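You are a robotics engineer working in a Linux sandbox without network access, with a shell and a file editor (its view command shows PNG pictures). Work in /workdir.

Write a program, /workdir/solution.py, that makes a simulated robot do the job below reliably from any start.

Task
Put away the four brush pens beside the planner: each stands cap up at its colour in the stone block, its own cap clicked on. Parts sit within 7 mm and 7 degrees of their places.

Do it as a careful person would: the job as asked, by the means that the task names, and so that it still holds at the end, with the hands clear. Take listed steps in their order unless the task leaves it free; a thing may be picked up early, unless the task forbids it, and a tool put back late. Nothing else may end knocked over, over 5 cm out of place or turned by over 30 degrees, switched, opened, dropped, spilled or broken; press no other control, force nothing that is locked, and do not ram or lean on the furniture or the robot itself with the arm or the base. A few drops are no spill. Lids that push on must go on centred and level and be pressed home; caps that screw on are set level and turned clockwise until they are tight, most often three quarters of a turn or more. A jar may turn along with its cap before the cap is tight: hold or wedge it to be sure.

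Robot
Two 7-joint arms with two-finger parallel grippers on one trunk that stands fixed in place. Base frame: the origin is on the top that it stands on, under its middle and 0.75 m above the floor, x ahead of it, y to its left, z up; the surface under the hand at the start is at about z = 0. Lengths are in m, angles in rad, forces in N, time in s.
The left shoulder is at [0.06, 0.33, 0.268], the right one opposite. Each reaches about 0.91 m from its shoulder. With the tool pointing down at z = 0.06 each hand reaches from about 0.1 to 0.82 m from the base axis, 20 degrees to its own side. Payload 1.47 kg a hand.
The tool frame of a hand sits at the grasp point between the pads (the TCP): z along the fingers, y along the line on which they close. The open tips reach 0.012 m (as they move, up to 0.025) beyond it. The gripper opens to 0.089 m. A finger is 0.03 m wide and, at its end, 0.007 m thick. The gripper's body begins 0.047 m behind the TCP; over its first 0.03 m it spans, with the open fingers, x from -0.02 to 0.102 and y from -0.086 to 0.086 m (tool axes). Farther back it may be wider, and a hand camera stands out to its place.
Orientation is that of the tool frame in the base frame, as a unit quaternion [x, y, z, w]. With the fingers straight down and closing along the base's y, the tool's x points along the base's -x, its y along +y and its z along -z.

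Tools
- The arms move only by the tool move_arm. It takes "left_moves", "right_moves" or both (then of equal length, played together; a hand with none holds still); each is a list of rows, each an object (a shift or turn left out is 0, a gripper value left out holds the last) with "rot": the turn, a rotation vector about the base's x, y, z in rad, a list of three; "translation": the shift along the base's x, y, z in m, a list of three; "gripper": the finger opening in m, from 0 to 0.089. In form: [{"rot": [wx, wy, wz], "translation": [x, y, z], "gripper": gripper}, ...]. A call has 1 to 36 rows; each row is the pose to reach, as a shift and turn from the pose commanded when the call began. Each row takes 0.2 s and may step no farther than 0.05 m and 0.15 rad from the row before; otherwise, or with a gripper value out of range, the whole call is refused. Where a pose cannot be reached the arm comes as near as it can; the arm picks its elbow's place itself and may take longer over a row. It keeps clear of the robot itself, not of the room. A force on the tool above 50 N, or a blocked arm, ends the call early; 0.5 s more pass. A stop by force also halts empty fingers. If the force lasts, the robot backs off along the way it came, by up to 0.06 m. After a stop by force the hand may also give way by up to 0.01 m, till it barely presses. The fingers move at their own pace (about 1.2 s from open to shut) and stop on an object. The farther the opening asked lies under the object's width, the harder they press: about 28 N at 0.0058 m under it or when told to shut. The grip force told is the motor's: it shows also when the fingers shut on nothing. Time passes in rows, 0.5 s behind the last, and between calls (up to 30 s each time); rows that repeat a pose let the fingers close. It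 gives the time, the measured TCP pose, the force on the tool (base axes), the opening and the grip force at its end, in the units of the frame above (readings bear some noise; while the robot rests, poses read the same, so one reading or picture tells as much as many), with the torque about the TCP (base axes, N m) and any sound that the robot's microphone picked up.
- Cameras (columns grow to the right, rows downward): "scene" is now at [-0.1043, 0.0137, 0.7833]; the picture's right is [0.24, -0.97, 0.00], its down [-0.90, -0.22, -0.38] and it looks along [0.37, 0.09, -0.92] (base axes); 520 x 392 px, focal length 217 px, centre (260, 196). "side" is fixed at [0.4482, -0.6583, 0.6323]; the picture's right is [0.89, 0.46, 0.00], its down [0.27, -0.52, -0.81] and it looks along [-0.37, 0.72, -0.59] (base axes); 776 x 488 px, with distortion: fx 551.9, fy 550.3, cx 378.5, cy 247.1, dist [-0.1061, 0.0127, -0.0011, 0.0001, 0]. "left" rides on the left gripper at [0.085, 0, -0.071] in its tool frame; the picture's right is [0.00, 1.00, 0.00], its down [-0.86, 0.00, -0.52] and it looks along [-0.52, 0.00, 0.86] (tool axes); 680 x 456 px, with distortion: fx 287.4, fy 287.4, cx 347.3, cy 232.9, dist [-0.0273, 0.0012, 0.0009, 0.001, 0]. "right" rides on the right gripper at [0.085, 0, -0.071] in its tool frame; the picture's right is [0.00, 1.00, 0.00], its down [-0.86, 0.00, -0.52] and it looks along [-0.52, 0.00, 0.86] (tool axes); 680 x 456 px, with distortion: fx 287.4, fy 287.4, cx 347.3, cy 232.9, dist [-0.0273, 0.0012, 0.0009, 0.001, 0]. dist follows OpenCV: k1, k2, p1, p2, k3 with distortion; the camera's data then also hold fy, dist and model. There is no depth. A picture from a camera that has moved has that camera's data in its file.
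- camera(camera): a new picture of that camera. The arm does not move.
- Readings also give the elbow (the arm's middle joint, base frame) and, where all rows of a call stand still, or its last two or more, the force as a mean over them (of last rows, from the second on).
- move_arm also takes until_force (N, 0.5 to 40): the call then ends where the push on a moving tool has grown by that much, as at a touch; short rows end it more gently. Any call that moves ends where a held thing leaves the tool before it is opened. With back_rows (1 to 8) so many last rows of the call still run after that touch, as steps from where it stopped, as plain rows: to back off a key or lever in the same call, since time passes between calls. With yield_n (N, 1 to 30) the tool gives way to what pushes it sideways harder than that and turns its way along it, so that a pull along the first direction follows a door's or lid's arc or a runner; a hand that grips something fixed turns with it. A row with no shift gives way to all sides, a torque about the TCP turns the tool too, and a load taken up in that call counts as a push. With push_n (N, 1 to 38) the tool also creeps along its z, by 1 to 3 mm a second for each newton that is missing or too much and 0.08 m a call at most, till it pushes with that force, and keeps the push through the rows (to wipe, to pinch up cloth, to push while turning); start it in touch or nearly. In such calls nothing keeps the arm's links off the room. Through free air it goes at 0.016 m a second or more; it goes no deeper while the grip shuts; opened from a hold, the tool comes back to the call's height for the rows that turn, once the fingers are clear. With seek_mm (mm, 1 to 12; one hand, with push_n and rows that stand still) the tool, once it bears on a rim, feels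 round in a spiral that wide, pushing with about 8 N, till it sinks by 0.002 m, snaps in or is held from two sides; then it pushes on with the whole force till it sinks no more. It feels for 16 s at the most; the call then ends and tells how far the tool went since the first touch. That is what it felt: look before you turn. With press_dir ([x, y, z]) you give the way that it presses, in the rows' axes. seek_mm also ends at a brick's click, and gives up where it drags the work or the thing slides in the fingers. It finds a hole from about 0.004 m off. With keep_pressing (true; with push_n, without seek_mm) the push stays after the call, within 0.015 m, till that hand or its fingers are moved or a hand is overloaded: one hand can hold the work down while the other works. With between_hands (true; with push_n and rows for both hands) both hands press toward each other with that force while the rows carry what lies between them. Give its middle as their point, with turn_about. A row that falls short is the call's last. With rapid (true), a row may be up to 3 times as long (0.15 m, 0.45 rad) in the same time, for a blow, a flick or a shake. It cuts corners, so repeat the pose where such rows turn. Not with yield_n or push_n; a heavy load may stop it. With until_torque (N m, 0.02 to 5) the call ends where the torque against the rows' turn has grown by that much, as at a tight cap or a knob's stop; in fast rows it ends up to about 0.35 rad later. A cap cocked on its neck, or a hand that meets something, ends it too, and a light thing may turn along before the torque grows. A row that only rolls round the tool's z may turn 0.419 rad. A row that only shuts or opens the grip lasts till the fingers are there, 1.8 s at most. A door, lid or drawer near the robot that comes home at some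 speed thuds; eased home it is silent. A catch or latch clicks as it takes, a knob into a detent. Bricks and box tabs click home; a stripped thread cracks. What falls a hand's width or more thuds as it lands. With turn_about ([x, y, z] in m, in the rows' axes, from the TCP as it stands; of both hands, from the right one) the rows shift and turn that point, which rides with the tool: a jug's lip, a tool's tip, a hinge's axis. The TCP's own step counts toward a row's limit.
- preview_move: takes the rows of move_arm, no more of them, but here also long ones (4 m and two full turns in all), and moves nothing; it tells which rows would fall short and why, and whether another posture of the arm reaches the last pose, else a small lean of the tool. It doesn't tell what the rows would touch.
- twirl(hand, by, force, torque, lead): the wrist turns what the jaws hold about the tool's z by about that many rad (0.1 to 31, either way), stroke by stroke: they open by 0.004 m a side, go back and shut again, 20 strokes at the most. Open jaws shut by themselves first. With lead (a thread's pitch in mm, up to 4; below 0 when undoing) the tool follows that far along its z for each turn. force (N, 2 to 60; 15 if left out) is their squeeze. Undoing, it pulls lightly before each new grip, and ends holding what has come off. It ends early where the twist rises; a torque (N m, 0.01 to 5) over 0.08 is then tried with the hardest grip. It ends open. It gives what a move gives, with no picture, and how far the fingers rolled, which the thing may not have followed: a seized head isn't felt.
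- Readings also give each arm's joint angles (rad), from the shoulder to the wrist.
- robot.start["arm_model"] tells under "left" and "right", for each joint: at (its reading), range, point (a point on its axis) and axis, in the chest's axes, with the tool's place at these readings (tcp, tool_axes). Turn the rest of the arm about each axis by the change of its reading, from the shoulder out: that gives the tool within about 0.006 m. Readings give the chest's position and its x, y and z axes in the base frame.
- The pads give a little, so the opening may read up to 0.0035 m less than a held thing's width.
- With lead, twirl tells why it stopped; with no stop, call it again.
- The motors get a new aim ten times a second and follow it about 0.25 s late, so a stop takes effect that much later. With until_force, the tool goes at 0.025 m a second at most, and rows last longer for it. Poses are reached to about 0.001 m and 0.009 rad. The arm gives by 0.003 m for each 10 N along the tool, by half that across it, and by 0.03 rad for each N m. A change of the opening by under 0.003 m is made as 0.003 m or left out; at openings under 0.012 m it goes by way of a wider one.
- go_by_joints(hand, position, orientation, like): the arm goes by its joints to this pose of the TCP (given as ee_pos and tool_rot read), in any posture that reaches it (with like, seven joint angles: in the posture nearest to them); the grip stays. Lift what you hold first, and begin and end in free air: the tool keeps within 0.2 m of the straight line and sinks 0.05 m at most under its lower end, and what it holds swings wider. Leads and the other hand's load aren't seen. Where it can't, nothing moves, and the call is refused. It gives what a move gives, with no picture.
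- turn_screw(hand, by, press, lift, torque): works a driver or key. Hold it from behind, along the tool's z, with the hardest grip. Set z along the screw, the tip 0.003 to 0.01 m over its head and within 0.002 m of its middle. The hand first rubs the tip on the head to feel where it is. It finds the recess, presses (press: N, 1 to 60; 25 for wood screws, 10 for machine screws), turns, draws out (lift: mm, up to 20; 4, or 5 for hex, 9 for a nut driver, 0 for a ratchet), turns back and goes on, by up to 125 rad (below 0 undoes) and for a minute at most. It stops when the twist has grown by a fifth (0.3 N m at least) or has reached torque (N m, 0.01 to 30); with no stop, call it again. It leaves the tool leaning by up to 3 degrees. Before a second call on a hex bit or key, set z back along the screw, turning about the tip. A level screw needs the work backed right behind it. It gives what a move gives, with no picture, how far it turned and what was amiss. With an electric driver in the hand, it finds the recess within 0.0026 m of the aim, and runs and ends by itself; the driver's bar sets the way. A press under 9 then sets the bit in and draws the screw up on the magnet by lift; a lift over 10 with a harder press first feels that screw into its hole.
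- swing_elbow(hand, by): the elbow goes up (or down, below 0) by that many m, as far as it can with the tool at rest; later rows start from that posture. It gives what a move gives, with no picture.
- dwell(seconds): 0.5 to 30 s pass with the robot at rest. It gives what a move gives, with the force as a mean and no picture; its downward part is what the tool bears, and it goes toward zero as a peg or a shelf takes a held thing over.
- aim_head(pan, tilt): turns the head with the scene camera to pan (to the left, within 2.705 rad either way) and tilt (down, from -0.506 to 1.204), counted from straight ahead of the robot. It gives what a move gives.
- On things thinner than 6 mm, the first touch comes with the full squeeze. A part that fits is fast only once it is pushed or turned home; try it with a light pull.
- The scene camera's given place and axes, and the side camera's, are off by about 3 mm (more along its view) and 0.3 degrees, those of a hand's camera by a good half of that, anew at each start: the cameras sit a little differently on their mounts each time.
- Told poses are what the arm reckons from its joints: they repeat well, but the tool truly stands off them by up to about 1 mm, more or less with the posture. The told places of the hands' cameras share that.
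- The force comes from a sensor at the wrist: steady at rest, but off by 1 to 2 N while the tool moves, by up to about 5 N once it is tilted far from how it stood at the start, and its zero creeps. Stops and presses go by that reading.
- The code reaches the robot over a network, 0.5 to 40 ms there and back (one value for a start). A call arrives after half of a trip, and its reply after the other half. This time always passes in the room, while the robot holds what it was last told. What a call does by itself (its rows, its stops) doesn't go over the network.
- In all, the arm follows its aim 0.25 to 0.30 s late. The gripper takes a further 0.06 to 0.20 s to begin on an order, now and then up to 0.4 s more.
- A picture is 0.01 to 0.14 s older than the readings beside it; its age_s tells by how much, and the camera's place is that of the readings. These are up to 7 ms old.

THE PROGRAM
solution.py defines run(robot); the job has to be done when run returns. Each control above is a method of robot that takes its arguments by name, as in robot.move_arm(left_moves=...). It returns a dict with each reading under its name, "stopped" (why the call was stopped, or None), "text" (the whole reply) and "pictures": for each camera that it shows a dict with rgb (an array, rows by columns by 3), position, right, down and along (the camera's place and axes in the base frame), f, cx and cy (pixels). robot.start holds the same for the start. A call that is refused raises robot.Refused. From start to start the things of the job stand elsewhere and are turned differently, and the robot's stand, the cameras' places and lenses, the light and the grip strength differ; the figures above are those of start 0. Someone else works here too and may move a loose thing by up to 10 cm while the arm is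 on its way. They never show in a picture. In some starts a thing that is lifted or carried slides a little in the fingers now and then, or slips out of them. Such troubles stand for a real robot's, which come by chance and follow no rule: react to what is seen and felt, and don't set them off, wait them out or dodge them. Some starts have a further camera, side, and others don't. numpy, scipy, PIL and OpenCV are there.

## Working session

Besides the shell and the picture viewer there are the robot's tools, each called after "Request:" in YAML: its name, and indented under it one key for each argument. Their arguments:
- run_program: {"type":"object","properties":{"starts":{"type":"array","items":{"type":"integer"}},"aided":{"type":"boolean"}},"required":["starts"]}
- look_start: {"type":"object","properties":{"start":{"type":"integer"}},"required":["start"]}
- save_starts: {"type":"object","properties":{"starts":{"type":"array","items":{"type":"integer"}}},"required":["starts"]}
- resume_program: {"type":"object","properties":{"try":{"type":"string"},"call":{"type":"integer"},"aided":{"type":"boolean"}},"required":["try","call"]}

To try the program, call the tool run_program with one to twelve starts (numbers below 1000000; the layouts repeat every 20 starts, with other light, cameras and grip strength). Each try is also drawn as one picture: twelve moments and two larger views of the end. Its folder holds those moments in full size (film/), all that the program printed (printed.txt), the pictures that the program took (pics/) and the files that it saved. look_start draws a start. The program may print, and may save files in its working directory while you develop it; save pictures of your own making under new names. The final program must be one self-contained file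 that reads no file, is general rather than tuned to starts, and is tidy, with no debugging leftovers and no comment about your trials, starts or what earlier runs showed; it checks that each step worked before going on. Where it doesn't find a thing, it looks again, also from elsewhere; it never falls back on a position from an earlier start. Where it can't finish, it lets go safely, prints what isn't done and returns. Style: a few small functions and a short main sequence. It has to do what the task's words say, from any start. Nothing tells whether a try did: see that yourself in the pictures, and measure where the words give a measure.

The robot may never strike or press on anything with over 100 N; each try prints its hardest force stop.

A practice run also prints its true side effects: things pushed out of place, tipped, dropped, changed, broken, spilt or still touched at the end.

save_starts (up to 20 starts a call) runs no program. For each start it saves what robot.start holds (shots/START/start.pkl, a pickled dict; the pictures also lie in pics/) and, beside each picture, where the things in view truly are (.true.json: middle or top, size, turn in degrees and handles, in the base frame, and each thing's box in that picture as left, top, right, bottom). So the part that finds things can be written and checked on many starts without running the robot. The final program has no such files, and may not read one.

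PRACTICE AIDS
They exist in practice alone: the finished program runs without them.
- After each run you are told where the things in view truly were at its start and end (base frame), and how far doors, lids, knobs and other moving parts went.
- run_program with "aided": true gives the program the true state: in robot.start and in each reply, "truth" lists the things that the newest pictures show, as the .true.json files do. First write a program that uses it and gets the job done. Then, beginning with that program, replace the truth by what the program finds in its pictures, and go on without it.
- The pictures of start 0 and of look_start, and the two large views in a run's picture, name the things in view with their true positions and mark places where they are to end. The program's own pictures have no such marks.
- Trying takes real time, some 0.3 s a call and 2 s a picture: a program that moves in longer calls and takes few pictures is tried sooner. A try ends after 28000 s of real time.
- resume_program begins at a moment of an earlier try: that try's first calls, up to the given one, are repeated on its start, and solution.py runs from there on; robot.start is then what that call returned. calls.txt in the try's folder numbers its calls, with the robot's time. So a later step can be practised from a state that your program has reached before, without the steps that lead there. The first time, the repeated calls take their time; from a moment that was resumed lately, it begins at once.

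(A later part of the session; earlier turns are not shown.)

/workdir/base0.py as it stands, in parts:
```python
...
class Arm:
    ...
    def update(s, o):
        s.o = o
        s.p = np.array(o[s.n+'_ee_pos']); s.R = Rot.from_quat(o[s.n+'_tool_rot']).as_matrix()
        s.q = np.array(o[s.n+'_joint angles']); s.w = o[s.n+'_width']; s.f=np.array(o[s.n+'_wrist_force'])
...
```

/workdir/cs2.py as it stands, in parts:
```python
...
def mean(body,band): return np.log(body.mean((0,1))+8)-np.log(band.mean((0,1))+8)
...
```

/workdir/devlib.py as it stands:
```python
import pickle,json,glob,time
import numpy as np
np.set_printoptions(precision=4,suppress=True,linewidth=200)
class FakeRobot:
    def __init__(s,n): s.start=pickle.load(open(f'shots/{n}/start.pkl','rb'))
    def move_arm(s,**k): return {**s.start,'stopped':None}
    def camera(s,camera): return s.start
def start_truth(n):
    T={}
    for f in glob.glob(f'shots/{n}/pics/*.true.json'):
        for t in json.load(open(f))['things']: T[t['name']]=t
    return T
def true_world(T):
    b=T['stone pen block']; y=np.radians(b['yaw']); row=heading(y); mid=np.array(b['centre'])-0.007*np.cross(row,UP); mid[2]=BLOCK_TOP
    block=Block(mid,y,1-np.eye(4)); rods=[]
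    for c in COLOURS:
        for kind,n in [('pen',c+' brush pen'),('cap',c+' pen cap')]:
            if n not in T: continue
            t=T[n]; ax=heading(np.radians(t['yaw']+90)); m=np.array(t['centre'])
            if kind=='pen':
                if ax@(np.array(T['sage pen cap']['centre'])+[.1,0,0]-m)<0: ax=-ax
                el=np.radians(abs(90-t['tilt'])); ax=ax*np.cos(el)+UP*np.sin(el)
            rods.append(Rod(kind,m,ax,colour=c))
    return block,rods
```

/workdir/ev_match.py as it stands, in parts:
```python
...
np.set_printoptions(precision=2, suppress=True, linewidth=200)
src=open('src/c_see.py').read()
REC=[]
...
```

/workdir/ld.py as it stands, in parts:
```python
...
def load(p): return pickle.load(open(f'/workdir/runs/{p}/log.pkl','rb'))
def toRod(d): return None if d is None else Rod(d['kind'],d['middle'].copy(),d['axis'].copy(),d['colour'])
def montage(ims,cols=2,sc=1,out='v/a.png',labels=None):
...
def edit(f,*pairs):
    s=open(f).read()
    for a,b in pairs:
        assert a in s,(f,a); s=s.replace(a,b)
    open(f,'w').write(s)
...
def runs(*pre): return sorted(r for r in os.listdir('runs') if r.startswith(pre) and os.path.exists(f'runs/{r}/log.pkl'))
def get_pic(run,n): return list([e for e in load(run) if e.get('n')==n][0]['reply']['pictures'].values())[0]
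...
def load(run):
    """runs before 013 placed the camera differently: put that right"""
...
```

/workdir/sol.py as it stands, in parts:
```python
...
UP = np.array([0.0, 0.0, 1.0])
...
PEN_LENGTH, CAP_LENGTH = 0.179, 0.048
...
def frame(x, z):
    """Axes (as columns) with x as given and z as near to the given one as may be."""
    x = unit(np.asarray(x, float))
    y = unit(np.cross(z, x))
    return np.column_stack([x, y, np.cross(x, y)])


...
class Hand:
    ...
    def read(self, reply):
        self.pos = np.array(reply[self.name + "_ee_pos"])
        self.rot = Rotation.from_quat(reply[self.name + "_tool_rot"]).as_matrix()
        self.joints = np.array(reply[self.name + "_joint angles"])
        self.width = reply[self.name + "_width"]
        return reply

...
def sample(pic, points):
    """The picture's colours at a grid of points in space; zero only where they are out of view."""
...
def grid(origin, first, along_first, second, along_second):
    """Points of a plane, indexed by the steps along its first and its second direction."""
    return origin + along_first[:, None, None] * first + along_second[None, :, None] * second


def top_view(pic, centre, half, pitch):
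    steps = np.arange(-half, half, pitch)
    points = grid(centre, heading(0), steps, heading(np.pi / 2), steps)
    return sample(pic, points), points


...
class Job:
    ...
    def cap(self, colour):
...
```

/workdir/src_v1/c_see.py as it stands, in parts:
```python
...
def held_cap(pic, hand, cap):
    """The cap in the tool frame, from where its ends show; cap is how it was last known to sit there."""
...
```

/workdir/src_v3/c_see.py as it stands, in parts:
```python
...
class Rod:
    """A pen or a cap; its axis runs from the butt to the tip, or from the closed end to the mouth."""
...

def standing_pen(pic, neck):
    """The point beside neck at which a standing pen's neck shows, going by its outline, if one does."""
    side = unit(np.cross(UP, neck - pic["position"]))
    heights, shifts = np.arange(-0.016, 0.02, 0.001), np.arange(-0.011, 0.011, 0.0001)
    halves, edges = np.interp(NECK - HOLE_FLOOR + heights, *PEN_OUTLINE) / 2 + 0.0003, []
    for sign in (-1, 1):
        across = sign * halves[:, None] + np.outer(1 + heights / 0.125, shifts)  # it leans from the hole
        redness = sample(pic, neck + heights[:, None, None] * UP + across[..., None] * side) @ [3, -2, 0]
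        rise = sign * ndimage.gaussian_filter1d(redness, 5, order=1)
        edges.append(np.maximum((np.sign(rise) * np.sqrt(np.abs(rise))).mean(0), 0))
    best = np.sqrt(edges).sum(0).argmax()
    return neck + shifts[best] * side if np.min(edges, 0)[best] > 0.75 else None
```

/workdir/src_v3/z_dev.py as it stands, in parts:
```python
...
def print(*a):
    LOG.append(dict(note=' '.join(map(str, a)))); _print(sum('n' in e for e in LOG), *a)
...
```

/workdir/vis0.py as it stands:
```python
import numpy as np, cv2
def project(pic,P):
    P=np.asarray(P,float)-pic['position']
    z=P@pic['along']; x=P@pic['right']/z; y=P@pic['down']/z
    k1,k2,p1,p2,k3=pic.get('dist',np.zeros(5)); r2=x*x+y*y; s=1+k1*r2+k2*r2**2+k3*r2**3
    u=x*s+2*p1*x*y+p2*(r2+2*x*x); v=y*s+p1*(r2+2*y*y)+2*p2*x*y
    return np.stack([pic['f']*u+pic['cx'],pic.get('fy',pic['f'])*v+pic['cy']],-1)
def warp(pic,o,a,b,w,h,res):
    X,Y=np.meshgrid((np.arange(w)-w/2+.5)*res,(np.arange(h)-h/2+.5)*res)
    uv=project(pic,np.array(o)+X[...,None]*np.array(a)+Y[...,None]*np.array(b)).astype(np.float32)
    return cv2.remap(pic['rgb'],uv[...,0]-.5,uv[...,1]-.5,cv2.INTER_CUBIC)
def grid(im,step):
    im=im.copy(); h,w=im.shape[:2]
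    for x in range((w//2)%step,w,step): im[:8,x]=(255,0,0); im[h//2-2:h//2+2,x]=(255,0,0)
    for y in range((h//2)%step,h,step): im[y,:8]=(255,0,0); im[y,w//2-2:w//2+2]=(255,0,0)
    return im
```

```bash
cd /workdir && cat > ev_slide.py <<'E'
# the held cap in the tool frame through each capping that needed more than two probes
exec(open('ld.py').read())
for r in runs(*sys.argv[1:]):
    L=load(r); seq=[]; 
    def flush():
        if sum(s[1]=='P' for s in seq)>2:
            print(r[4:],seq[0][0],seq[0][5],' '.join(f"{s[1]}{'' if s[1]!='P' else s[4]}[{s[2][0]:.0f},{s[2][2]:.0f}|{s[3]:.1f}]" for s in seq[:11]), len(seq))
        seq.clear()
    for e in L:
        if e.get('call') in('move_arm','go_by_joints') and 'reply' in e:
            st=e['stack']; h=e['hand']; q=e['reply']
            if 'cap' not in st or 'inspect' in st: flush(); continue
            p=np.array(q[h+'_ee_pos']); rot=Rotation.from_quat(q[h+'_tool_rot']).as_matrix()
            c=[(v['centre']-p)@rot*1e3 for k,v in (e.get('truth') or {}).items() if 'cap' in k and np.linalg.norm(v['centre']-p)<0.035]
            tag='P' if 'slip_on' in st and 'until_force' in e['kw'] else 'a' if st[-2:]==['go','move'] and 'approach' in st else 'k' if 'pick' in st and p[2]>0.2 else None
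            if c and tag and q[h+'_width']<0.016: seq.append((e['n'],tag,c[0],q[h+'_width']*1e3,round(p[2]*1e3),h[0]))
    flush()
E
python3 ev_slide.py 017 018 019 020; python3 - <<'E'
exec(open('/workdir/ld.py').read())
ims=[top_view(get_pic('020_start62',275),np.array([.447,-.092,.0055]),0.06,0.0004)[0],top_view(get_pic('020_start62',277),np.array([.447,-.092,.0055]),0.06,0.0004)[0]]
L=load('020_start72'); P=[e for e in L if e.get('call')=='camera' and 'lean' in e['stack']]; 
ims+=[list(e['reply']['pictures'].values())[0]['rgb'][100:400,200:500] for e in (P[0],[p for p in P if p['n']<256][-1])]
montage(ims,4,1)
E
```

```text
start20 261 l k[4,21|13.3] a[5,20|13.3] P208[5,20|13.3] P220[5,20|13.3] P196[5,20|13.3] 5
start28 196 l k[5,21|13.1] a[4,21|13.1] P208[5,21|13.1] P208[5,21|13.1] P208[5,21|13.1] P208[5,21|13.1] P220[5,21|13.1] P220[5,21|13.1] P208[5,21|13.1] P208[5,21|13.1] P197[5,21|13.1] 11
start45 248 r k[4,20|13.1] a[4,19|13.1] P208[5,20|13.1] P208[5,20|13.1] P197[5,20|13.1] 5
start46 197 l k[5,20|13.1] a[4,21|13.1] P207[4,21|13.1] P207[5,21|13.1] P197[4,21|13.1] 5
start47 199 l k[5,20|13.2] a[5,21|13.2] P208[5,20|13.2] P208[5,21|13.2] P198[5,20|13.2] 5
start49 196 l k[6,21|13.2] a[6,21|13.2] P209[6,21|13.2] P221[6,20|13.2] P197[6,20|13.2] 5
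start50 212 r k[4,20|13.1] a[3,20|13.1] P206[3,20|13.1] P218[3,20|13.1] P197[3,20|13.1] 5
start53 94 l k[4,21|13.2] a[5,20|13.2] P208[5,20|13.2] P208[5,21|13.2] P196[4,20|13.2] 5
start59 198 l k[5,21|13.2] a[4,19|13.2] P207[4,19|13.2] P207[4,19|13.2] P197[4,19|13.2] 5
start60 254 l k[6,21|13.1] a[7,21|13.1] P209[6,21|13.1] P209[6,21|13.1] P197[6,20|13.1] 5
start61 275 l k[5,21|13.2] a[5,21|13.2] P208[5,21|13.2] P208[5,20|13.2] P197[5,20|13.2] 5
start63 261 l k[4,20|13.2] a[4,21|13.2] P206[3,21|13.2] P219[4,21|13.2] P198[3,20|13.2] 5
start54 94 l k[5,25|11.5] a[5,24|11.5] P203[5,23|11.5] P215[5,24|11.5] P191[5,24|11.5] 5
start54 257 r k[4,13|11.5] a[4,13|11.5] P207[4,14|11.5] P207[4,13|11.5] P219[4,14|11.5] P219[4,13|11.5] P207[4,13|11.5] P207[4,13|11.5] P219[4,13|11.5] P196[3,13|11.5] 10
start66 215 l k[4,20|13.3] a[5,21|13.3] P208[5,21|13.3] P208[5,21|13.3] P197[5,21|13.3] 5
start67 198 l k[5,21|13.2] a[5,21|13.2] P208[5,21|13.2] P220[5,21|13.2] P198[5,20|13.2] 5
start70 195 r k[4,20|13.3] a[4,15|12.9] P206[3,15|12.9] P207[4,15|12.9] P207[4,15|12.9] P196[3,11|11.6] 6
start72 146 l k[4,16|12.8] a[4,14|12.4] P219[4,14|12.4] P207[4,14|12.4] P219[4,15|12.4] P219[4,15|12.4] P207[4,15|12.4] P207[4,14|12.4] P219[4,14|12.4] P196[4,15|12.4] 10
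start72 219 r k[5,20|13.2] a[6,14|11.6] P223[7,12|11.2] P211[8,12|11.2] P211[7,12|11.2] P212[8,13|11.2] P223[8,12|11.2] P223[8,13|11.2] P211[7,12|11.2] P211[8,12|11.2] P196[8,12|11.2] 11
start73 97 l k[5,21|13.2] a[5,20|13.2] P208[5,20|13.2] P208[5,21|13.2] P197[5,21|13.2] 5
start73 156 l k[4,19|13.2] a[3,16|13.2] P218[3,14|12.7] P206[3,14|12.7] P206[3,14|12.7] P218[3,14|12.7] P206[3,15|12.7] P206[3,14|12.7] P218[3,14|12.7] P196[3,15|12.7] 10
start73 228 r k[4,21|13.2] a[5,17|13.2] P208[5,17|13.2] P208[5,18|13.2] P208[5,17|13.2] P220[5,17|13.2] P208[5,15|12.7] P208[5,15|12.7] P220[5,15|12.7] P197[5,15|12.7] 10
start73 299 r k[3,20|13.2] a[4,19|13.2] P207[4,19|13.2] P207[4,20|13.2] P197[4,19|13.2] 5
```

View /workdir/v/a.png

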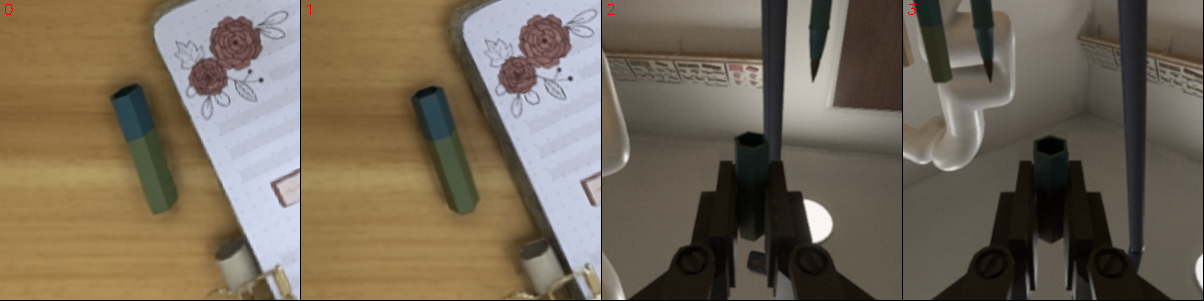

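```bash
cd /workdir && cat > mk_cap.py <<'E'
# every picture with a cap in the fingers at the pen, as a strip in the tool frame, with the true place of the cap
exec(open('ld.py').read())
out=[]
for r in runs('013','014','015','016','017','018','019','020',*sys.argv[1:]):
    L=load(r); last={}; held=None; obs=[]; mine=[]; eyes={}
    for e in L:
        if e.get('fn')=='in_tool' and e['result']['kind']=='cap': held=e['result']
        if e.get('call') in('move_arm','go_by_joints') and 'reply' in e:
            h=e['hand']; q=e['reply']; p=np.array(q[h+'_ee_pos']); rot=Rotation.from_quat(q[h+'_tool_rot']).as_matrix(); last[h]=(p,rot,q[h+'_width'])
            if 'pick' in e['stack'] and q[h+'_width']<0.016: grasp=held
            c=[[*((v['centre']-p)@rot*1e3),v['tilt']] for k,v in (e.get('truth') or {}).items() if 'cap' in k and np.linalg.norm(v['centre']-p)<0.035]
            if c: obs.append((e['n'],c[0]))
        if e.get('fn')=='standing_pen' or e.get('fn')=='upright_line':
            pic=e['args'][0]; mine.append(pic)
        if e.get('call')=='camera' and 'lean' in e['stack']:
            h=e['hand']; pic=e['reply']['pictures'][h]; out.append(dict(run=r,n=e['n'],hand=h,pose=last[h],pic=pic,held=grasp))
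    for d in out:
        if d['run']==r:
            m=[p for p in mine if p['rgb'] is d['pic']['rgb']]
            if m: d['pic']=m[0]
            o=[c for n,c in obs if -2<=n-d['n']<=2]; d['true']=np.mean(o,0) if o else None
            d['eye']=(d['pic']['position']-d['pose'][0])@d['pose'][1]
pickle.dump(out,open('heldcaps.pkl','wb')); print(len(out))
E
python3 mk_cap.py; python3 - <<'E'
exec(open('/workdir/ld.py').read())
D=pickle.load(open('heldcaps.pkl','rb')); ims=[];lab=[]
S=[D[i] for i in np.linspace(0,len(D)-1,20).astype(int)]+[d for d in D if d['true'] is not None and abs(d['true'][2]-20.3)>3.5][::2][:10]
for d in S:
    im=d['pic']['rgb'][215:365,305:390].astype(float); ims.append(255*(im/255)**0.6); lab.append(f"{d['true'][0]:.0f},{d['true'][2]:.0f}")
montage(ims,10,1.4,labels=lab)
E
```

```text
658
```

View /workdir/v/a.png

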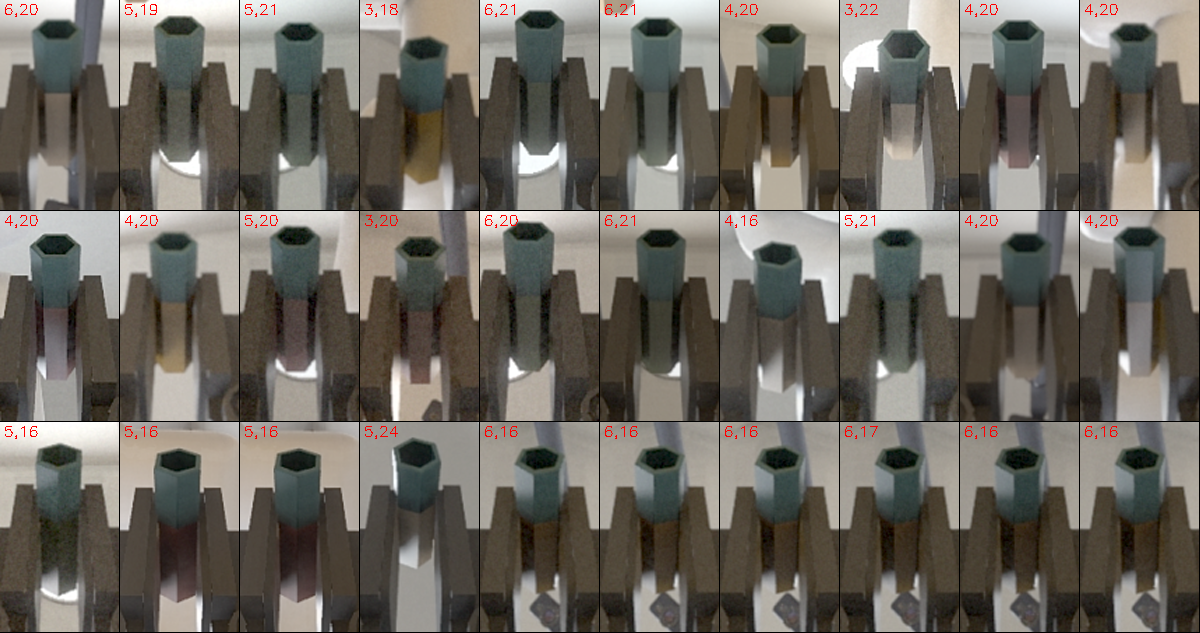

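```bash
cd /workdir && cat > hc.py <<'E'
exec(open('ld.py').read())
D=[d for d in pickle.load(open('heldcaps.pkl','rb')) if d['true'] is not None and d['true'][3]<10 and d['pose'][2]>0.008]
def mouth_z(d,x):
    pos,rot,_=d['pose']; depths=np.arange(0.002,0.034,0.0002)
    shade=np.log(sample(d['pic'],grid(pos+x*rot[:,0],rot[:,2],depths,rot[:,1],np.arange(-0.006,0.0061,0.0002)))[...,1:].sum(-1)+20)
    disc=(np.hypot(*np.mgrid[-24:25,-24:25])<24).astype(np.float32)
    s=cv2.matchTemplate(shade,disc/disc.sum(),cv2.TM_CCORR); i,j=np.unravel_index(s.argmin(),s.shape)
    return depths[i+24],(j-6)*0.0002,np.median(s)-s.min()
def end_x(d,z):
    pos,rot,_=d['pose']; xs=np.arange(-0.005,-0.045,-0.0002)
    sh=np.log(sample(d['pic'],grid(pos+z*rot[:,2],rot[:,0],xs,rot[:,1],np.arange(-0.003,0.0031,0.0005))).sum(-1)+20).mean(1)
    r=ndimage.gaussian_filter1d(sh,4,order=1); return xs[r.argmax()],r.max()
R=[]
for d in D:
    hm=d['held']['middle']; z,y,c=mouth_z(d,hm[0]+0.024); z4=mouth_z(d,0.0285)[0]; ex,er=end_x(d,0.014)
    R.append([*d['true'],hm[0]*1e3,hm[2]*1e3,z*1e3,z4*1e3,y*1e3,c,ex*1e3,er,d['pose'][2]*1e3,d['hand']=='left']); d['R']=R[-1]
R=np.array(R); names='tx ty tz tilt hx hz mz mz4 my contrast ex er w left'.split(); col=dict(zip(names,R.T)); globals().update(col)
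print(len(R)); print({k:np.percentile(v,[0,2,50,98,100]).round(2).tolist() for k,v in col.items()})
def fit(y,*xs):
    X=np.column_stack([np.ones(len(y)),*xs]); ok=np.ones(len(y),bool)
    for _ in range(3): w=np.linalg.lstsq(X[ok],y[ok],rcond=None)[0]; r=y-X@w; ok=abs(r)<3*r[ok].std()
    print(w.round(2),'rms',r[ok].std().round(2),'out',(~ok).sum(),np.percentile(abs(r),[90,99,100]).round(1)); return r
fit(tz,hz); fit(tz,mz); fit(tz,mz4); fit(tz,mz4,ex); fit(tz,mz4,ex,w); fit(tz,mz4,ex,hx); fit(tz,mz4,tx); fit(tx,hx); fit(tz,mz,ex); fit(tz,ex,hx)
pickle.dump([(d['run'],d['n'],d['R']) for d in D],open('hc.pkl','wb'))
E
python3 hc.py
```

```text
658
{'tx': [2.26, 3.18, 4.81, 6.5, 7.11], 'ty': [-1.4, -0.61, 0.01, 0.72, 1.09], 'tz': [12.56, 15.5, 19.7, 21.67, 24.12], 'tilt': [0.0, 0.0, 0.67, 2.0, 5.33], 'hx': [3.01, 3.29, 4.03, 4.74, 5.01], 'hz': [14.91, 18.98, 20.1, 22.41, 26.44], 'mz': [11.6, 15.03, 20.2, 23.0, 24.0], 'mz4': [10.0, 13.63, 19.4, 22.2, 23.2], 'my': [-0.6, -0.4, 0.0, 0.4, 0.6], 'contrast': [0.43, 0.6, 0.81, 1.01, 1.39], 'ex': [-43.2, -41.0, -17.6, -7.0, -5.8], 'er': [0.0, 0.0, 0.05, 0.11, 0.14], 'w': [11.5, 11.5, 13.2, 13.3, 13.3], 'left': [0.0, 0.0, 1.0, 1.0, 1.0]}
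[13.36  0.31] rms 1.11 out 24 [2.4 6.  7.2]
[7.5  0.59] rms 0.78 out 24 [1.5 5.1 5.5]
[8.16 0.58] rms 0.83 out 22 [1.6 5.6 5.9]
[8.2  0.58 0.  ] rms 0.83 out 22 [1.6 5.6 5.8]
[-6.04  0.34  0.01  1.46] rms 0.61 out 35 [1.3 4.1 7.4]
[10.76  0.6  -0.   -0.75] rms 0.79 out 23 [1.5 5.2 5.5]
[ 8.91  0.74 -0.76] rms 0.61 out 27 [1.1 5.5 5.9]
[0.42 1.11] rms 0.74 out 2 [1.2 1.9 2.7]
[ 7.47  0.59 -0.  ] rms 0.78 out 24 [1.5 5.2 5.5]
[22.53  0.04 -0.56] rms 1.01 out 34 [2.3 6.1 6.9]
```

```bash
cd /workdir && cat >> hc.py <<'E'
seen=set()
for d in D:
    r=dict(zip(names,d['R'])); k=(d['run'],round(r['tz']),round(r['mz']/2))
    if (abs(r['tz']-20.1)>2.6 or abs(r['mz']-20.2)>3.2) and k not in seen:
        seen.add(k); print(d['run'],d['n'],d['held']['axis'].round(2),*[f'{n}={r[n]:.1f}' for n in 'tx tz tilt hx hz mz w'.split()])
E
python3 hc.py | tail -n +13 | head -50
```

```text
013_start7 208 [ 1. -0.  0.] tx=5.0 tz=16.4 tilt=0.3 hx=4.1 hz=19.1 mz=17.8 w=11.5
013_start7 216 [ 1. -0.  0.] tx=5.2 tz=16.8 tilt=0.3 hx=4.1 hz=19.1 mz=18.0 w=11.5
013_start8 151 [1. 0. 0.] tx=5.2 tz=16.0 tilt=0.7 hx=3.9 hz=19.2 mz=17.6 w=11.6
013_start8 161 [1. 0. 0.] tx=5.0 tz=15.5 tilt=0.0 hx=3.9 hz=19.2 mz=17.4 w=11.6
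013_start8 300 [ 1. -0. -0.] tx=5.8 tz=17.1 tilt=1.0 hx=3.9 hz=19.8 mz=19.6 w=11.6
014_start34 106 [ 0.98 -0.01 -0.2 ] tx=5.1 tz=24.1 tilt=2.0 hx=4.1 hz=24.8 mz=19.4 w=12.0
014_start34 261 [1. 0. 0.] tx=3.6 tz=17.6 tilt=1.0 hx=4.4 hz=19.1 mz=16.4 w=12.4
014_start35 223 [ 1.  0. -0.] tx=6.4 tz=16.1 tilt=2.0 hx=4.5 hz=19.2 mz=17.0 w=12.4
014_start35 225 [ 1.  0. -0.] tx=6.1 tz=16.0 tilt=2.0 hx=4.5 hz=19.2 mz=16.8 w=12.4
014_start35 252 [ 1.  0. -0.] tx=6.2 tz=16.5 tilt=2.0 hx=4.5 hz=19.2 mz=16.4 w=12.4
014_start39 156 [1. 0. 0.] tx=4.8 tz=17.0 tilt=1.0 hx=4.8 hz=19.5 mz=16.4 w=11.5
016_start20 161 [ 0.98  0.   -0.2 ] tx=4.0 tz=21.9 tilt=0.7 hx=3.8 hz=22.4 mz=15.0 w=13.3
016_start24 105 [ 0.98  0.   -0.19] tx=3.2 tz=21.9 tilt=0.3 hx=3.3 hz=22.5 mz=15.4 w=13.3
016_start25 444 [ 1.  0. -0.] tx=4.4 tz=16.5 tilt=1.0 hx=4.0 hz=20.1 mz=16.6 w=11.6
016_start25 446 [ 1.  0. -0.] tx=4.1 tz=16.7 tilt=1.0 hx=4.0 hz=20.1 mz=16.4 w=11.6
017_start20 162 [ 0.98 -0.   -0.2 ] tx=4.4 tz=21.9 tilt=0.3 hx=4.1 hz=22.4 mz=15.4 w=13.3
017_start23 104 [ 1.    0.01 -0.  ] tx=4.3 tz=17.3 tilt=0.7 hx=4.5 hz=20.1 mz=16.4 w=11.5
017_start25 101 [ 1. -0.  0.] tx=3.9 tz=17.4 tilt=1.0 hx=3.9 hz=20.2 mz=17.2 w=12.4
017_start28 201 [ 1. -0.  0.] tx=4.8 tz=20.5 tilt=0.3 hx=3.5 hz=20.0 mz=23.6 w=13.1
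017_start29 99 [1.   0.   0.01] tx=6.2 tz=17.2 tilt=0.3 hx=4.0 hz=20.6 mz=18.2 w=12.9
017_start40 98 [ 1.    0.   -0.01] tx=3.1 tz=13.2 tilt=1.0 hx=4.0 hz=20.2 mz=12.6 w=11.5
017_start40 165 [ 0.98  0.   -0.2 ] tx=4.4 tz=18.1 tilt=0.3 hx=4.0 hz=23.1 mz=12.2 w=12.2
017_start40 279 [ 1.  0. -0.] tx=3.9 tz=21.2 tilt=1.0 hx=3.5 hz=20.4 mz=23.6 w=13.3
017_start42 102 [1. 0. 0.] tx=4.0 tz=16.2 tilt=2.0 hx=4.4 hz=20.1 mz=15.8 w=12.4
017_start42 271 [ 1. -0.  0.] tx=4.8 tz=17.3 tilt=0.0 hx=4.1 hz=20.1 mz=19.2 w=13.2
018_start29 152 [1. 0. 0.] tx=5.2 tz=16.4 tilt=1.0 hx=3.8 hz=20.3 mz=17.6 w=13.3
018_start29 266 [ 1.   -0.01 -0.  ] tx=4.0 tz=16.9 tilt=1.0 hx=3.2 hz=20.1 mz=17.2 w=12.9
018_start29 268 [ 1.   -0.01 -0.  ] tx=4.1 tz=17.1 tilt=1.0 hx=3.2 hz=20.1 mz=16.8 w=12.9
018_start44 119 [ 0.98  0.   -0.2 ] tx=3.5 tz=21.8 tilt=0.3 hx=3.0 hz=22.6 mz=15.8 w=13.1
018_start49 201 [ 1. -0.  0.] tx=5.6 tz=20.8 tilt=0.3 hx=4.1 hz=20.2 mz=23.8 w=13.2
018_start52 98 [1. 0. 0.] tx=5.4 tz=16.3 tilt=0.0 hx=3.8 hz=20.5 mz=19.0 w=11.6
019_start54 269 [1. 0. 0.] tx=5.9 tz=20.0 tilt=0.3 hx=3.6 hz=20.2 mz=24.0 w=13.2
019_start57 260 [ 1.  0. -0.] tx=3.9 tz=16.2 tilt=0.7 hx=4.0 hz=20.2 mz=16.2 w=12.9
019_start60 151 [ 0.98  0.   -0.2 ] tx=4.8 tz=21.6 tilt=1.0 hx=4.0 hz=22.4 mz=16.8 w=13.1
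019_start63 103 [1. 0. 0.] tx=3.9 tz=16.3 tilt=1.0 hx=4.0 hz=20.1 mz=17.4 w=12.4
020_start54 99 [ 0.98 -0.   -0.21] tx=5.0 tz=24.1 tilt=0.7 hx=3.6 hz=26.4 mz=19.2 w=11.5
020_start54 207 [ 1. -0.  0.] tx=6.8 tz=12.8 tilt=2.0 hx=4.0 hz=20.3 mz=15.8 w=11.5
020_start54 262 [ 1.  0. -0.] tx=3.6 tz=13.1 tilt=3.7 hx=3.3 hz=20.1 mz=11.6 w=11.5
020_start64 101 [ 0.98 -0.   -0.2 ] tx=3.3 tz=21.7 tilt=1.0 hx=3.2 hz=22.4 mz=15.0 w=13.1
020_start69 204 [ 1.  0. -0.] tx=5.1 tz=20.8 tilt=0.3 hx=3.8 hz=20.3 mz=23.4 w=13.3
020_start70 200 [1.   0.01 0.01] tx=3.8 tz=14.6 tilt=1.0 hx=3.7 hz=20.2 mz=14.2 w=12.9
020_start72 98 [ 1.   -0.01  0.  ] tx=5.6 tz=15.8 tilt=1.0 hx=4.6 hz=20.5 mz=17.6 w=12.4
020_start72 151 [ 1. -0.  0.] tx=4.2 tz=14.4 tilt=0.0 hx=3.7 hz=20.1 mz=15.2 w=12.4
020_start72 224 [ 1.   -0.01 -0.  ] tx=6.1 tz=14.0 tilt=4.0 hx=4.0 hz=20.1 mz=14.4 w=11.6
020_start72 226 [ 1.   -0.01 -0.  ] tx=7.0 tz=12.7 tilt=5.3 hx=4.0 hz=20.1 mz=14.4 w=11.6
020_start73 161 [ 1.   -0.01  0.  ] tx=3.1 tz=16.0 tilt=1.0 hx=3.8 hz=20.1 mz=15.2 w=13.2
020_start73 163 [ 1.   -0.01  0.  ] tx=3.1 tz=15.2 tilt=1.0 hx=3.8 hz=20.1 mz=14.8 w=13.2
020_start73 233 [1. 0. 0.] tx=4.4 tz=17.2 tilt=1.0 hx=4.1 hz=20.7 mz=17.0 w=13.2
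```

```bash
cd /workdir && cat > ev_pick.py <<'E'
exec(open('ld.py').read())
rows=[]
for r in runs('014','015','016','017','018','019','020'):
    L=load(r); C=[e for e in L if 'reply' in e and e['call']=='move_arm' and e['stack'][-2:]==['pick','move'] or e.get('fn')=='stereo_rod' or 'reply' in e and e['stack'][-3:]==['pick','go','move']]
    def st(e):
        h=e['hand']; q=e['reply']; p=np.array(q[h+'_ee_pos']); rot=Rotation.from_quat(q[h+'_tool_rot']).as_matrix()
        c=sorted(([*((v['centre']-p)@rot*1e3),v['centre'][2]*1e3] for k,v in (e.get('truth') or {}).items() if 'block' not in k and np.linalg.norm(v['centre']-p)<0.035),key=lambda c:abs(c[0]))
        return p,rot,q[h+'_width']*1e3,c[0] if c else [np.nan]*4,q[h+'_wrist_force'][2]
    for i,e in enumerate(C):
        if e.get('fn'): rod=e['result']
        elif 'until_force' in e['kw'] and e['kw']['until_force']==2.5 and i+3<len(C) and not any(x.get('fn') for x in C[i:i+4]):
            p,rot,w,c,_=st(e); j=i+2 if e['reply']['stopped'] else i+1
            p2,_,w2,c2,f2=st(C[j]); _,_,w3,c3,_=st(C[j+1])
            rows.append((r[4:],e['n'],rod['kind'],bool(e['reply']['stopped']),1e3*((rod['middle']-p)@rot[:,2]),c[2],c2[2],c3[2],w,w2,f2,abs(rot[2,0]),abs(rot[2,1]),c[1],rod['middle'][2]*1e3-c[3]))
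pickle.dump(rows,open('picks.pkl','wb'))
for kind in('pen','cap'):
    A=np.array([r[3:] for r in rows if r[2]==kind],float); A=A[(A[:,8]<.05)&(A[:,9]<.05)]
    print(kind,len(A),'stopped',A[:,0].mean().round(2))
    for k,n in enumerate('seen_z true_z closed lifted open w F'.split(),1): print('  ',n,np.nanpercentile(A[:,k],[0,1,5,50,95,99,100]).round(1))
    print('   true y',np.nanpercentile(A[:,10],[0,1,5,50,95,99,100]).round(1),'stereo z err',np.nanpercentile(A[:,11],[0,1,5,50,95,99,100]).round(1))
for r in rows:
    if r[2]=='cap' and (abs(r[6]-r[5])>2.5 or r[4]>23.5): print(*[x if isinstance(x,(str,bool,int)) else round(float(x),1) for x in r[:13]])
E
python3 ev_pick.py
```

```text
pen 193 stopped 1.0
   seen_z [17.3 17.5 18.1 19.3 20.5 21.3 22.9]
   true_z [18.8 18.8 19.4 20.2 20.9 22.  22.5]
   closed [18.9 18.9 19.6 20.3 21.6 22.4 22.9]
   lifted [18.6 18.7 19.4 20.2 21.5 22.2 23. ]
   open [26.2 26.2 26.4 26.9 27.3 27.5 27.7]
   w [ 9.9  9.9  9.9 10.  10.1 10.1 10.1]
   F [-0.7 -0.4 -0.2  0.3  0.9  1.3  1.3]
   true y [-1.8 -1.5 -0.9  0.4  1.5  1.7  2.5] stereo z err [-2.9 -1.1 -0.5  0.9  2.2  2.8  3.7]
cap 261 stopped 0.98
   seen_z [15.  15.3 17.1 19.7 22.5 23.4 24.1]
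   true_z [17.5 18.3 18.7 19.3 21.2 21.5 22. ]
   closed [17.7 18.4 18.9 19.5 21.3 21.6 22.4]
   lifted [16.8 18.2 18.9 19.9 21.2 21.6 22. ]
   open [26.2 26.2 26.4 26.9 27.3 27.4 27.7]
   w [11.6 13.1 13.1 13.2 13.3 13.3 13.3]
   F [-1.2 -0.6 -0.2  0.4  1.2  1.4  1.7]
   true y [-2.8 -1.3 -0.7  0.4  1.4  1.7  1.8] stereo z err [-3.5 -3.  -2.3 -0.3  2.5  4.1  4.5]
start34 97 cap True 24.1 23.7 24.5 24.5 22.0 12.4 4.0 0.2 0.1
start61 271 cap True 24.1 21.1 21.1 21.0 26.7 13.2 0.9 0.0 0.0
start54 90 cap True 23.8 24.3 24.7 25.2 21.2 11.5 3.4 0.2 0.1
```

```bash
cd /workdir && python3 - <<'E'
exec(open('ld.py').read())
edit('src/c_see.py',('''def standing_pen(pic, neck):''','''def held_cap(pic, hand, cap, way):
    """The cap in the tool frame, shifted along its own axis (way 0) or across it (2) to where its dark mouth shows."""
    axes, steps = frame(cap.axis, UP).T, np.arange(-0.0048, 0.0049, 0.0004)
    disc = grid(np.zeros(3), axes[1], steps, axes[2], steps)[np.hypot(steps[:, None], steps) < 0.0048]
    middles = cap.middle + np.arange(-0.008, 0.008, 0.0002)[:, None] * (1.5 if way else 0.7) * axes[way]
    mouths = middles[:, None] + CAP_LENGTH / 2 * cap.axis + disc
    shade = np.log(sample(pic, hand.pos + mouths @ hand.rot.T)[..., 1:].sum(-1) + 20).mean(1)
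    return Rod("cap", middles[shade.argmin()], cap.axis, colour=cap.colour)


def standing_pen(pic, neck):'''))
E
cat > hc2.py <<'E'
# reference from the picture at the block (tool down), slide from the pictures at the pen; against the truth
exec(open('ld.py').read())
import types
R=[]
for r in runs('017','018','019','020'):
    L=load(r); last={}; true=None; ref=None
    for e in L:
        if e.get('fn')=='in_tool': held=e['result']
        if e.get('call') in('move_arm','go_by_joints') and 'reply' in e:
            h=e['hand']; q=e['reply']; p=np.array(q[h+'_ee_pos']); rot=Rotation.from_quat(q[h+'_tool_rot']).as_matrix(); last[h]=types.SimpleNamespace(pos=p,rot=rot,width=q[h+'_width'])
            if 'pick' in e['stack'] and q[h+'_width']<0.016: grasp=toRod(held); grasp.middle[1]=0
            c=[(v['centre']-p)@rot*1e3 for k,v in (e.get('truth') or {}).items() if 'cap' in k and np.linalg.norm(v['centre']-p)<0.035]
            if c: true=c[0]
        if e.get('fn')=='find_block' and true is not None and 'approach' in stack and 'cap' in stack and last[hand].width>0.008:
            ref=held_cap(e['args'][0],last[hand],grasp,0); t0=true
        if e.get('fn')=='standing_pen' and ref:
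            now=held_cap(e['args'][0],last[hand],ref,2); R.append((r,n,1e3*(ref.middle-grasp.middle)[0],1e3*(now.middle-ref.middle)[2],true[2]-t0[2],t0[2]-grasp.middle[2]*1e3,t0[0]-ref.middle[0]*1e3,t0[0]-grasp.middle[0]*1e3))
        if e.get('call')=='camera': stack=e['stack']; hand=e['hand']; n=e['n']
A=np.array([r[2:] for r in R]); q=[0,1,5,50,95,99,100]; still=abs(A[:,3])<1.8
print(len(A),'axial corr',np.percentile(A[still,0],q).round(1),'\nslide seen (none true)',np.percentile(A[abs(A[:,2])<1.2,1],q).round(1),'\nx err new',A[still,4].mean().round(2),A[still,4].std().round(2),'old',A[still,5].mean().round(2),A[still,5].std().round(2))
print([(r[0][4:],r[1],round(r[3],1),round(r[4],1)) for r in R if abs(r[3])>1.7 or abs(r[4])>2.5][::2])
E
python3 hc2.py | sed 's/np.float64//g'
```

```text
376 axial corr [-2.  -1.7 -1.1 -0.   1.5  1.9  2.1] 
slide seen (none true) [-12.  -12.  -12.   -0.   11.7  11.7  11.7] 
x err new 0.65 0.61 old 0.72 0.73
[('start20', 164, (9.1), (0.6)), ('start20', 268, (9.0), (0.2)), ('start23', 106, (-2.4), (-2.5)), ('start23', 209, (-12.0), (0.2)), ('start25', 101, (-8.7), (0.1)), ('start25', 208, (11.7), (0.6)), ('start26', 106, (11.7), (-0.9)), ('start26', 257, (-12.0), (-0.1)), ('start27', 156, (11.7), (-0.2)), ('start27', 264, (11.7), (0.1)), ('start28', 152, (-12.0), (1.1)), ('start28', 279, (-12.0), (-0.7)), ('start29', 156, (-12.0), (0.2)), ('start30', 102, (-3.0), (-0.7)), ('start30', 205, (-12.0), (-0.1)), ('start36', 105, (1.8), (-0.4)), ('start36', 212, (-4.5), (0.1)), ('start40', 100, (1.5), (-6.6)), ('start40', 167, (7.3), (-1.1)), ('start40', 281, (5.4), (0.7)), ('start41', 152, (3.0), (0.1)), ('start41', 255, (6.0), (-0.1)), ('start42', 104, (-3.3), (-3.6)), ('start42', 221, (-12.0), (0.5)), ('start26', 105, (-12.0), (-0.0)), ('start26',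 207, (11.7), (-0.6)), ('start29', 100, (-12.0), (-0.9)), ('start29', 208, (-12.0), (-1.8)), ('start29', 268, (-3.0), (-1.8)), ('start43', 195, (-3.6), (-0.8)), ('start44', 121, (2.6), (0.3)), ('start44', 225, (-12.0), (0.6)), ('start45', 100, (11.7), (0.5)), ('start45', 203, (10.2), (0.5)), ('start46', 100, (11.7), (0.5)), ('start46', 262, (-12.0), (0.7)), ('start47', 154, (11.7), (-0.6)), ('start47', 264, (9.6), (-0.1)), ('start48', 154, (-12.0), (-0.2)), ('start48', 257, (-12.0), (-0.1)), ('start49', 152, (-12.0), (-0.1)), ('start49', 261, (-12.0), (-0.0)), ('start50', 169, (-12.0), (-0.5)), ('start50', 275, (-12.0), (-0.2)), ('start51', 152, (-12.0), (-0.1)), ('start52', 100, (-12.0), (-0.4)), ('start52', 285, (-12.0), (-0.4)), ('start43', 220, (-3.3), (0.0)), ('start43', 323, (-12.0), (1.0)), ('start53', 160, (-12.0), (0.0)), ('start53', 262, (-12.0), (0.3)), ('start54', 271, (4.8), (-1.0)), ('start55', 103, (11.7), (-0.1)), ('start55', 215, (-12.0), (0.4)), ('start56', 104, (-3.6), (-0.4)), ('start56', 220, (-6.0), (0.7)), ('start56', 315, (-12.0), (-0.3)), ('start57', 153, (-12.0), (-0.8)), ('start58', 101, (11.7), (0.5)), ('start58', 213, (11.7), (0.6)), ('start59', 153, (11.7), (-0.4)), ('start59', 263, (6.0), (-0.8)), ('start60', 153, (9.1), (1.6)), ('start60', 261, (8.7), (-0.5)), ('start61', 231, (-12.0), (-0.4)), ('start62', 175, (-12.0), (0.7)), ('start62', 287, (7.5), (0.5)), ('start63', 160, (3.0), (0.3)), ('start63', 268, (-12.0), (0.6)), ('start54', 158, (4.2), (-0.4)), ('start54', 264, (-12.0), (-0.5)), ('start62', 165, (6.0), (0.3)), ('start64', 103, (2.9), (0.2)), ('start64', 208, (-12.0), (1.0)), ('start65', 101, (11.7), (-0.4)), ('start65', 205, (11.7), (-0.0)), ('start66', 101, (11.7), (0.5)), ('start67', 101, (8.4), (0.0)), ('start67', 205, (11.7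), (-0.2)), ('start68', 103, (-8.4), (-0.1)), ('start68', 206, (8.4), (-0.1)), ('start69', 104, (-12.0), (0.6)), ('start69', 206, (-12.0), (-0.6)), ('start70', 100, (-4.2), (-0.8)), ('start70', 202, (-12.0), (-0.4)), ('start70', 307, (-12.0), (-0.1)), ('start71', 153, (-12.0), (-0.5)), ('start71', 256, (11.7), (0.7)), ('start72', 153, (-9.6), (0.9)), ('start72', 319, (-11.4), (-0.2)), ('start73', 104, (8.7), (-0.1)), ('start73', 235, (-12.0), (-0.8))]
```

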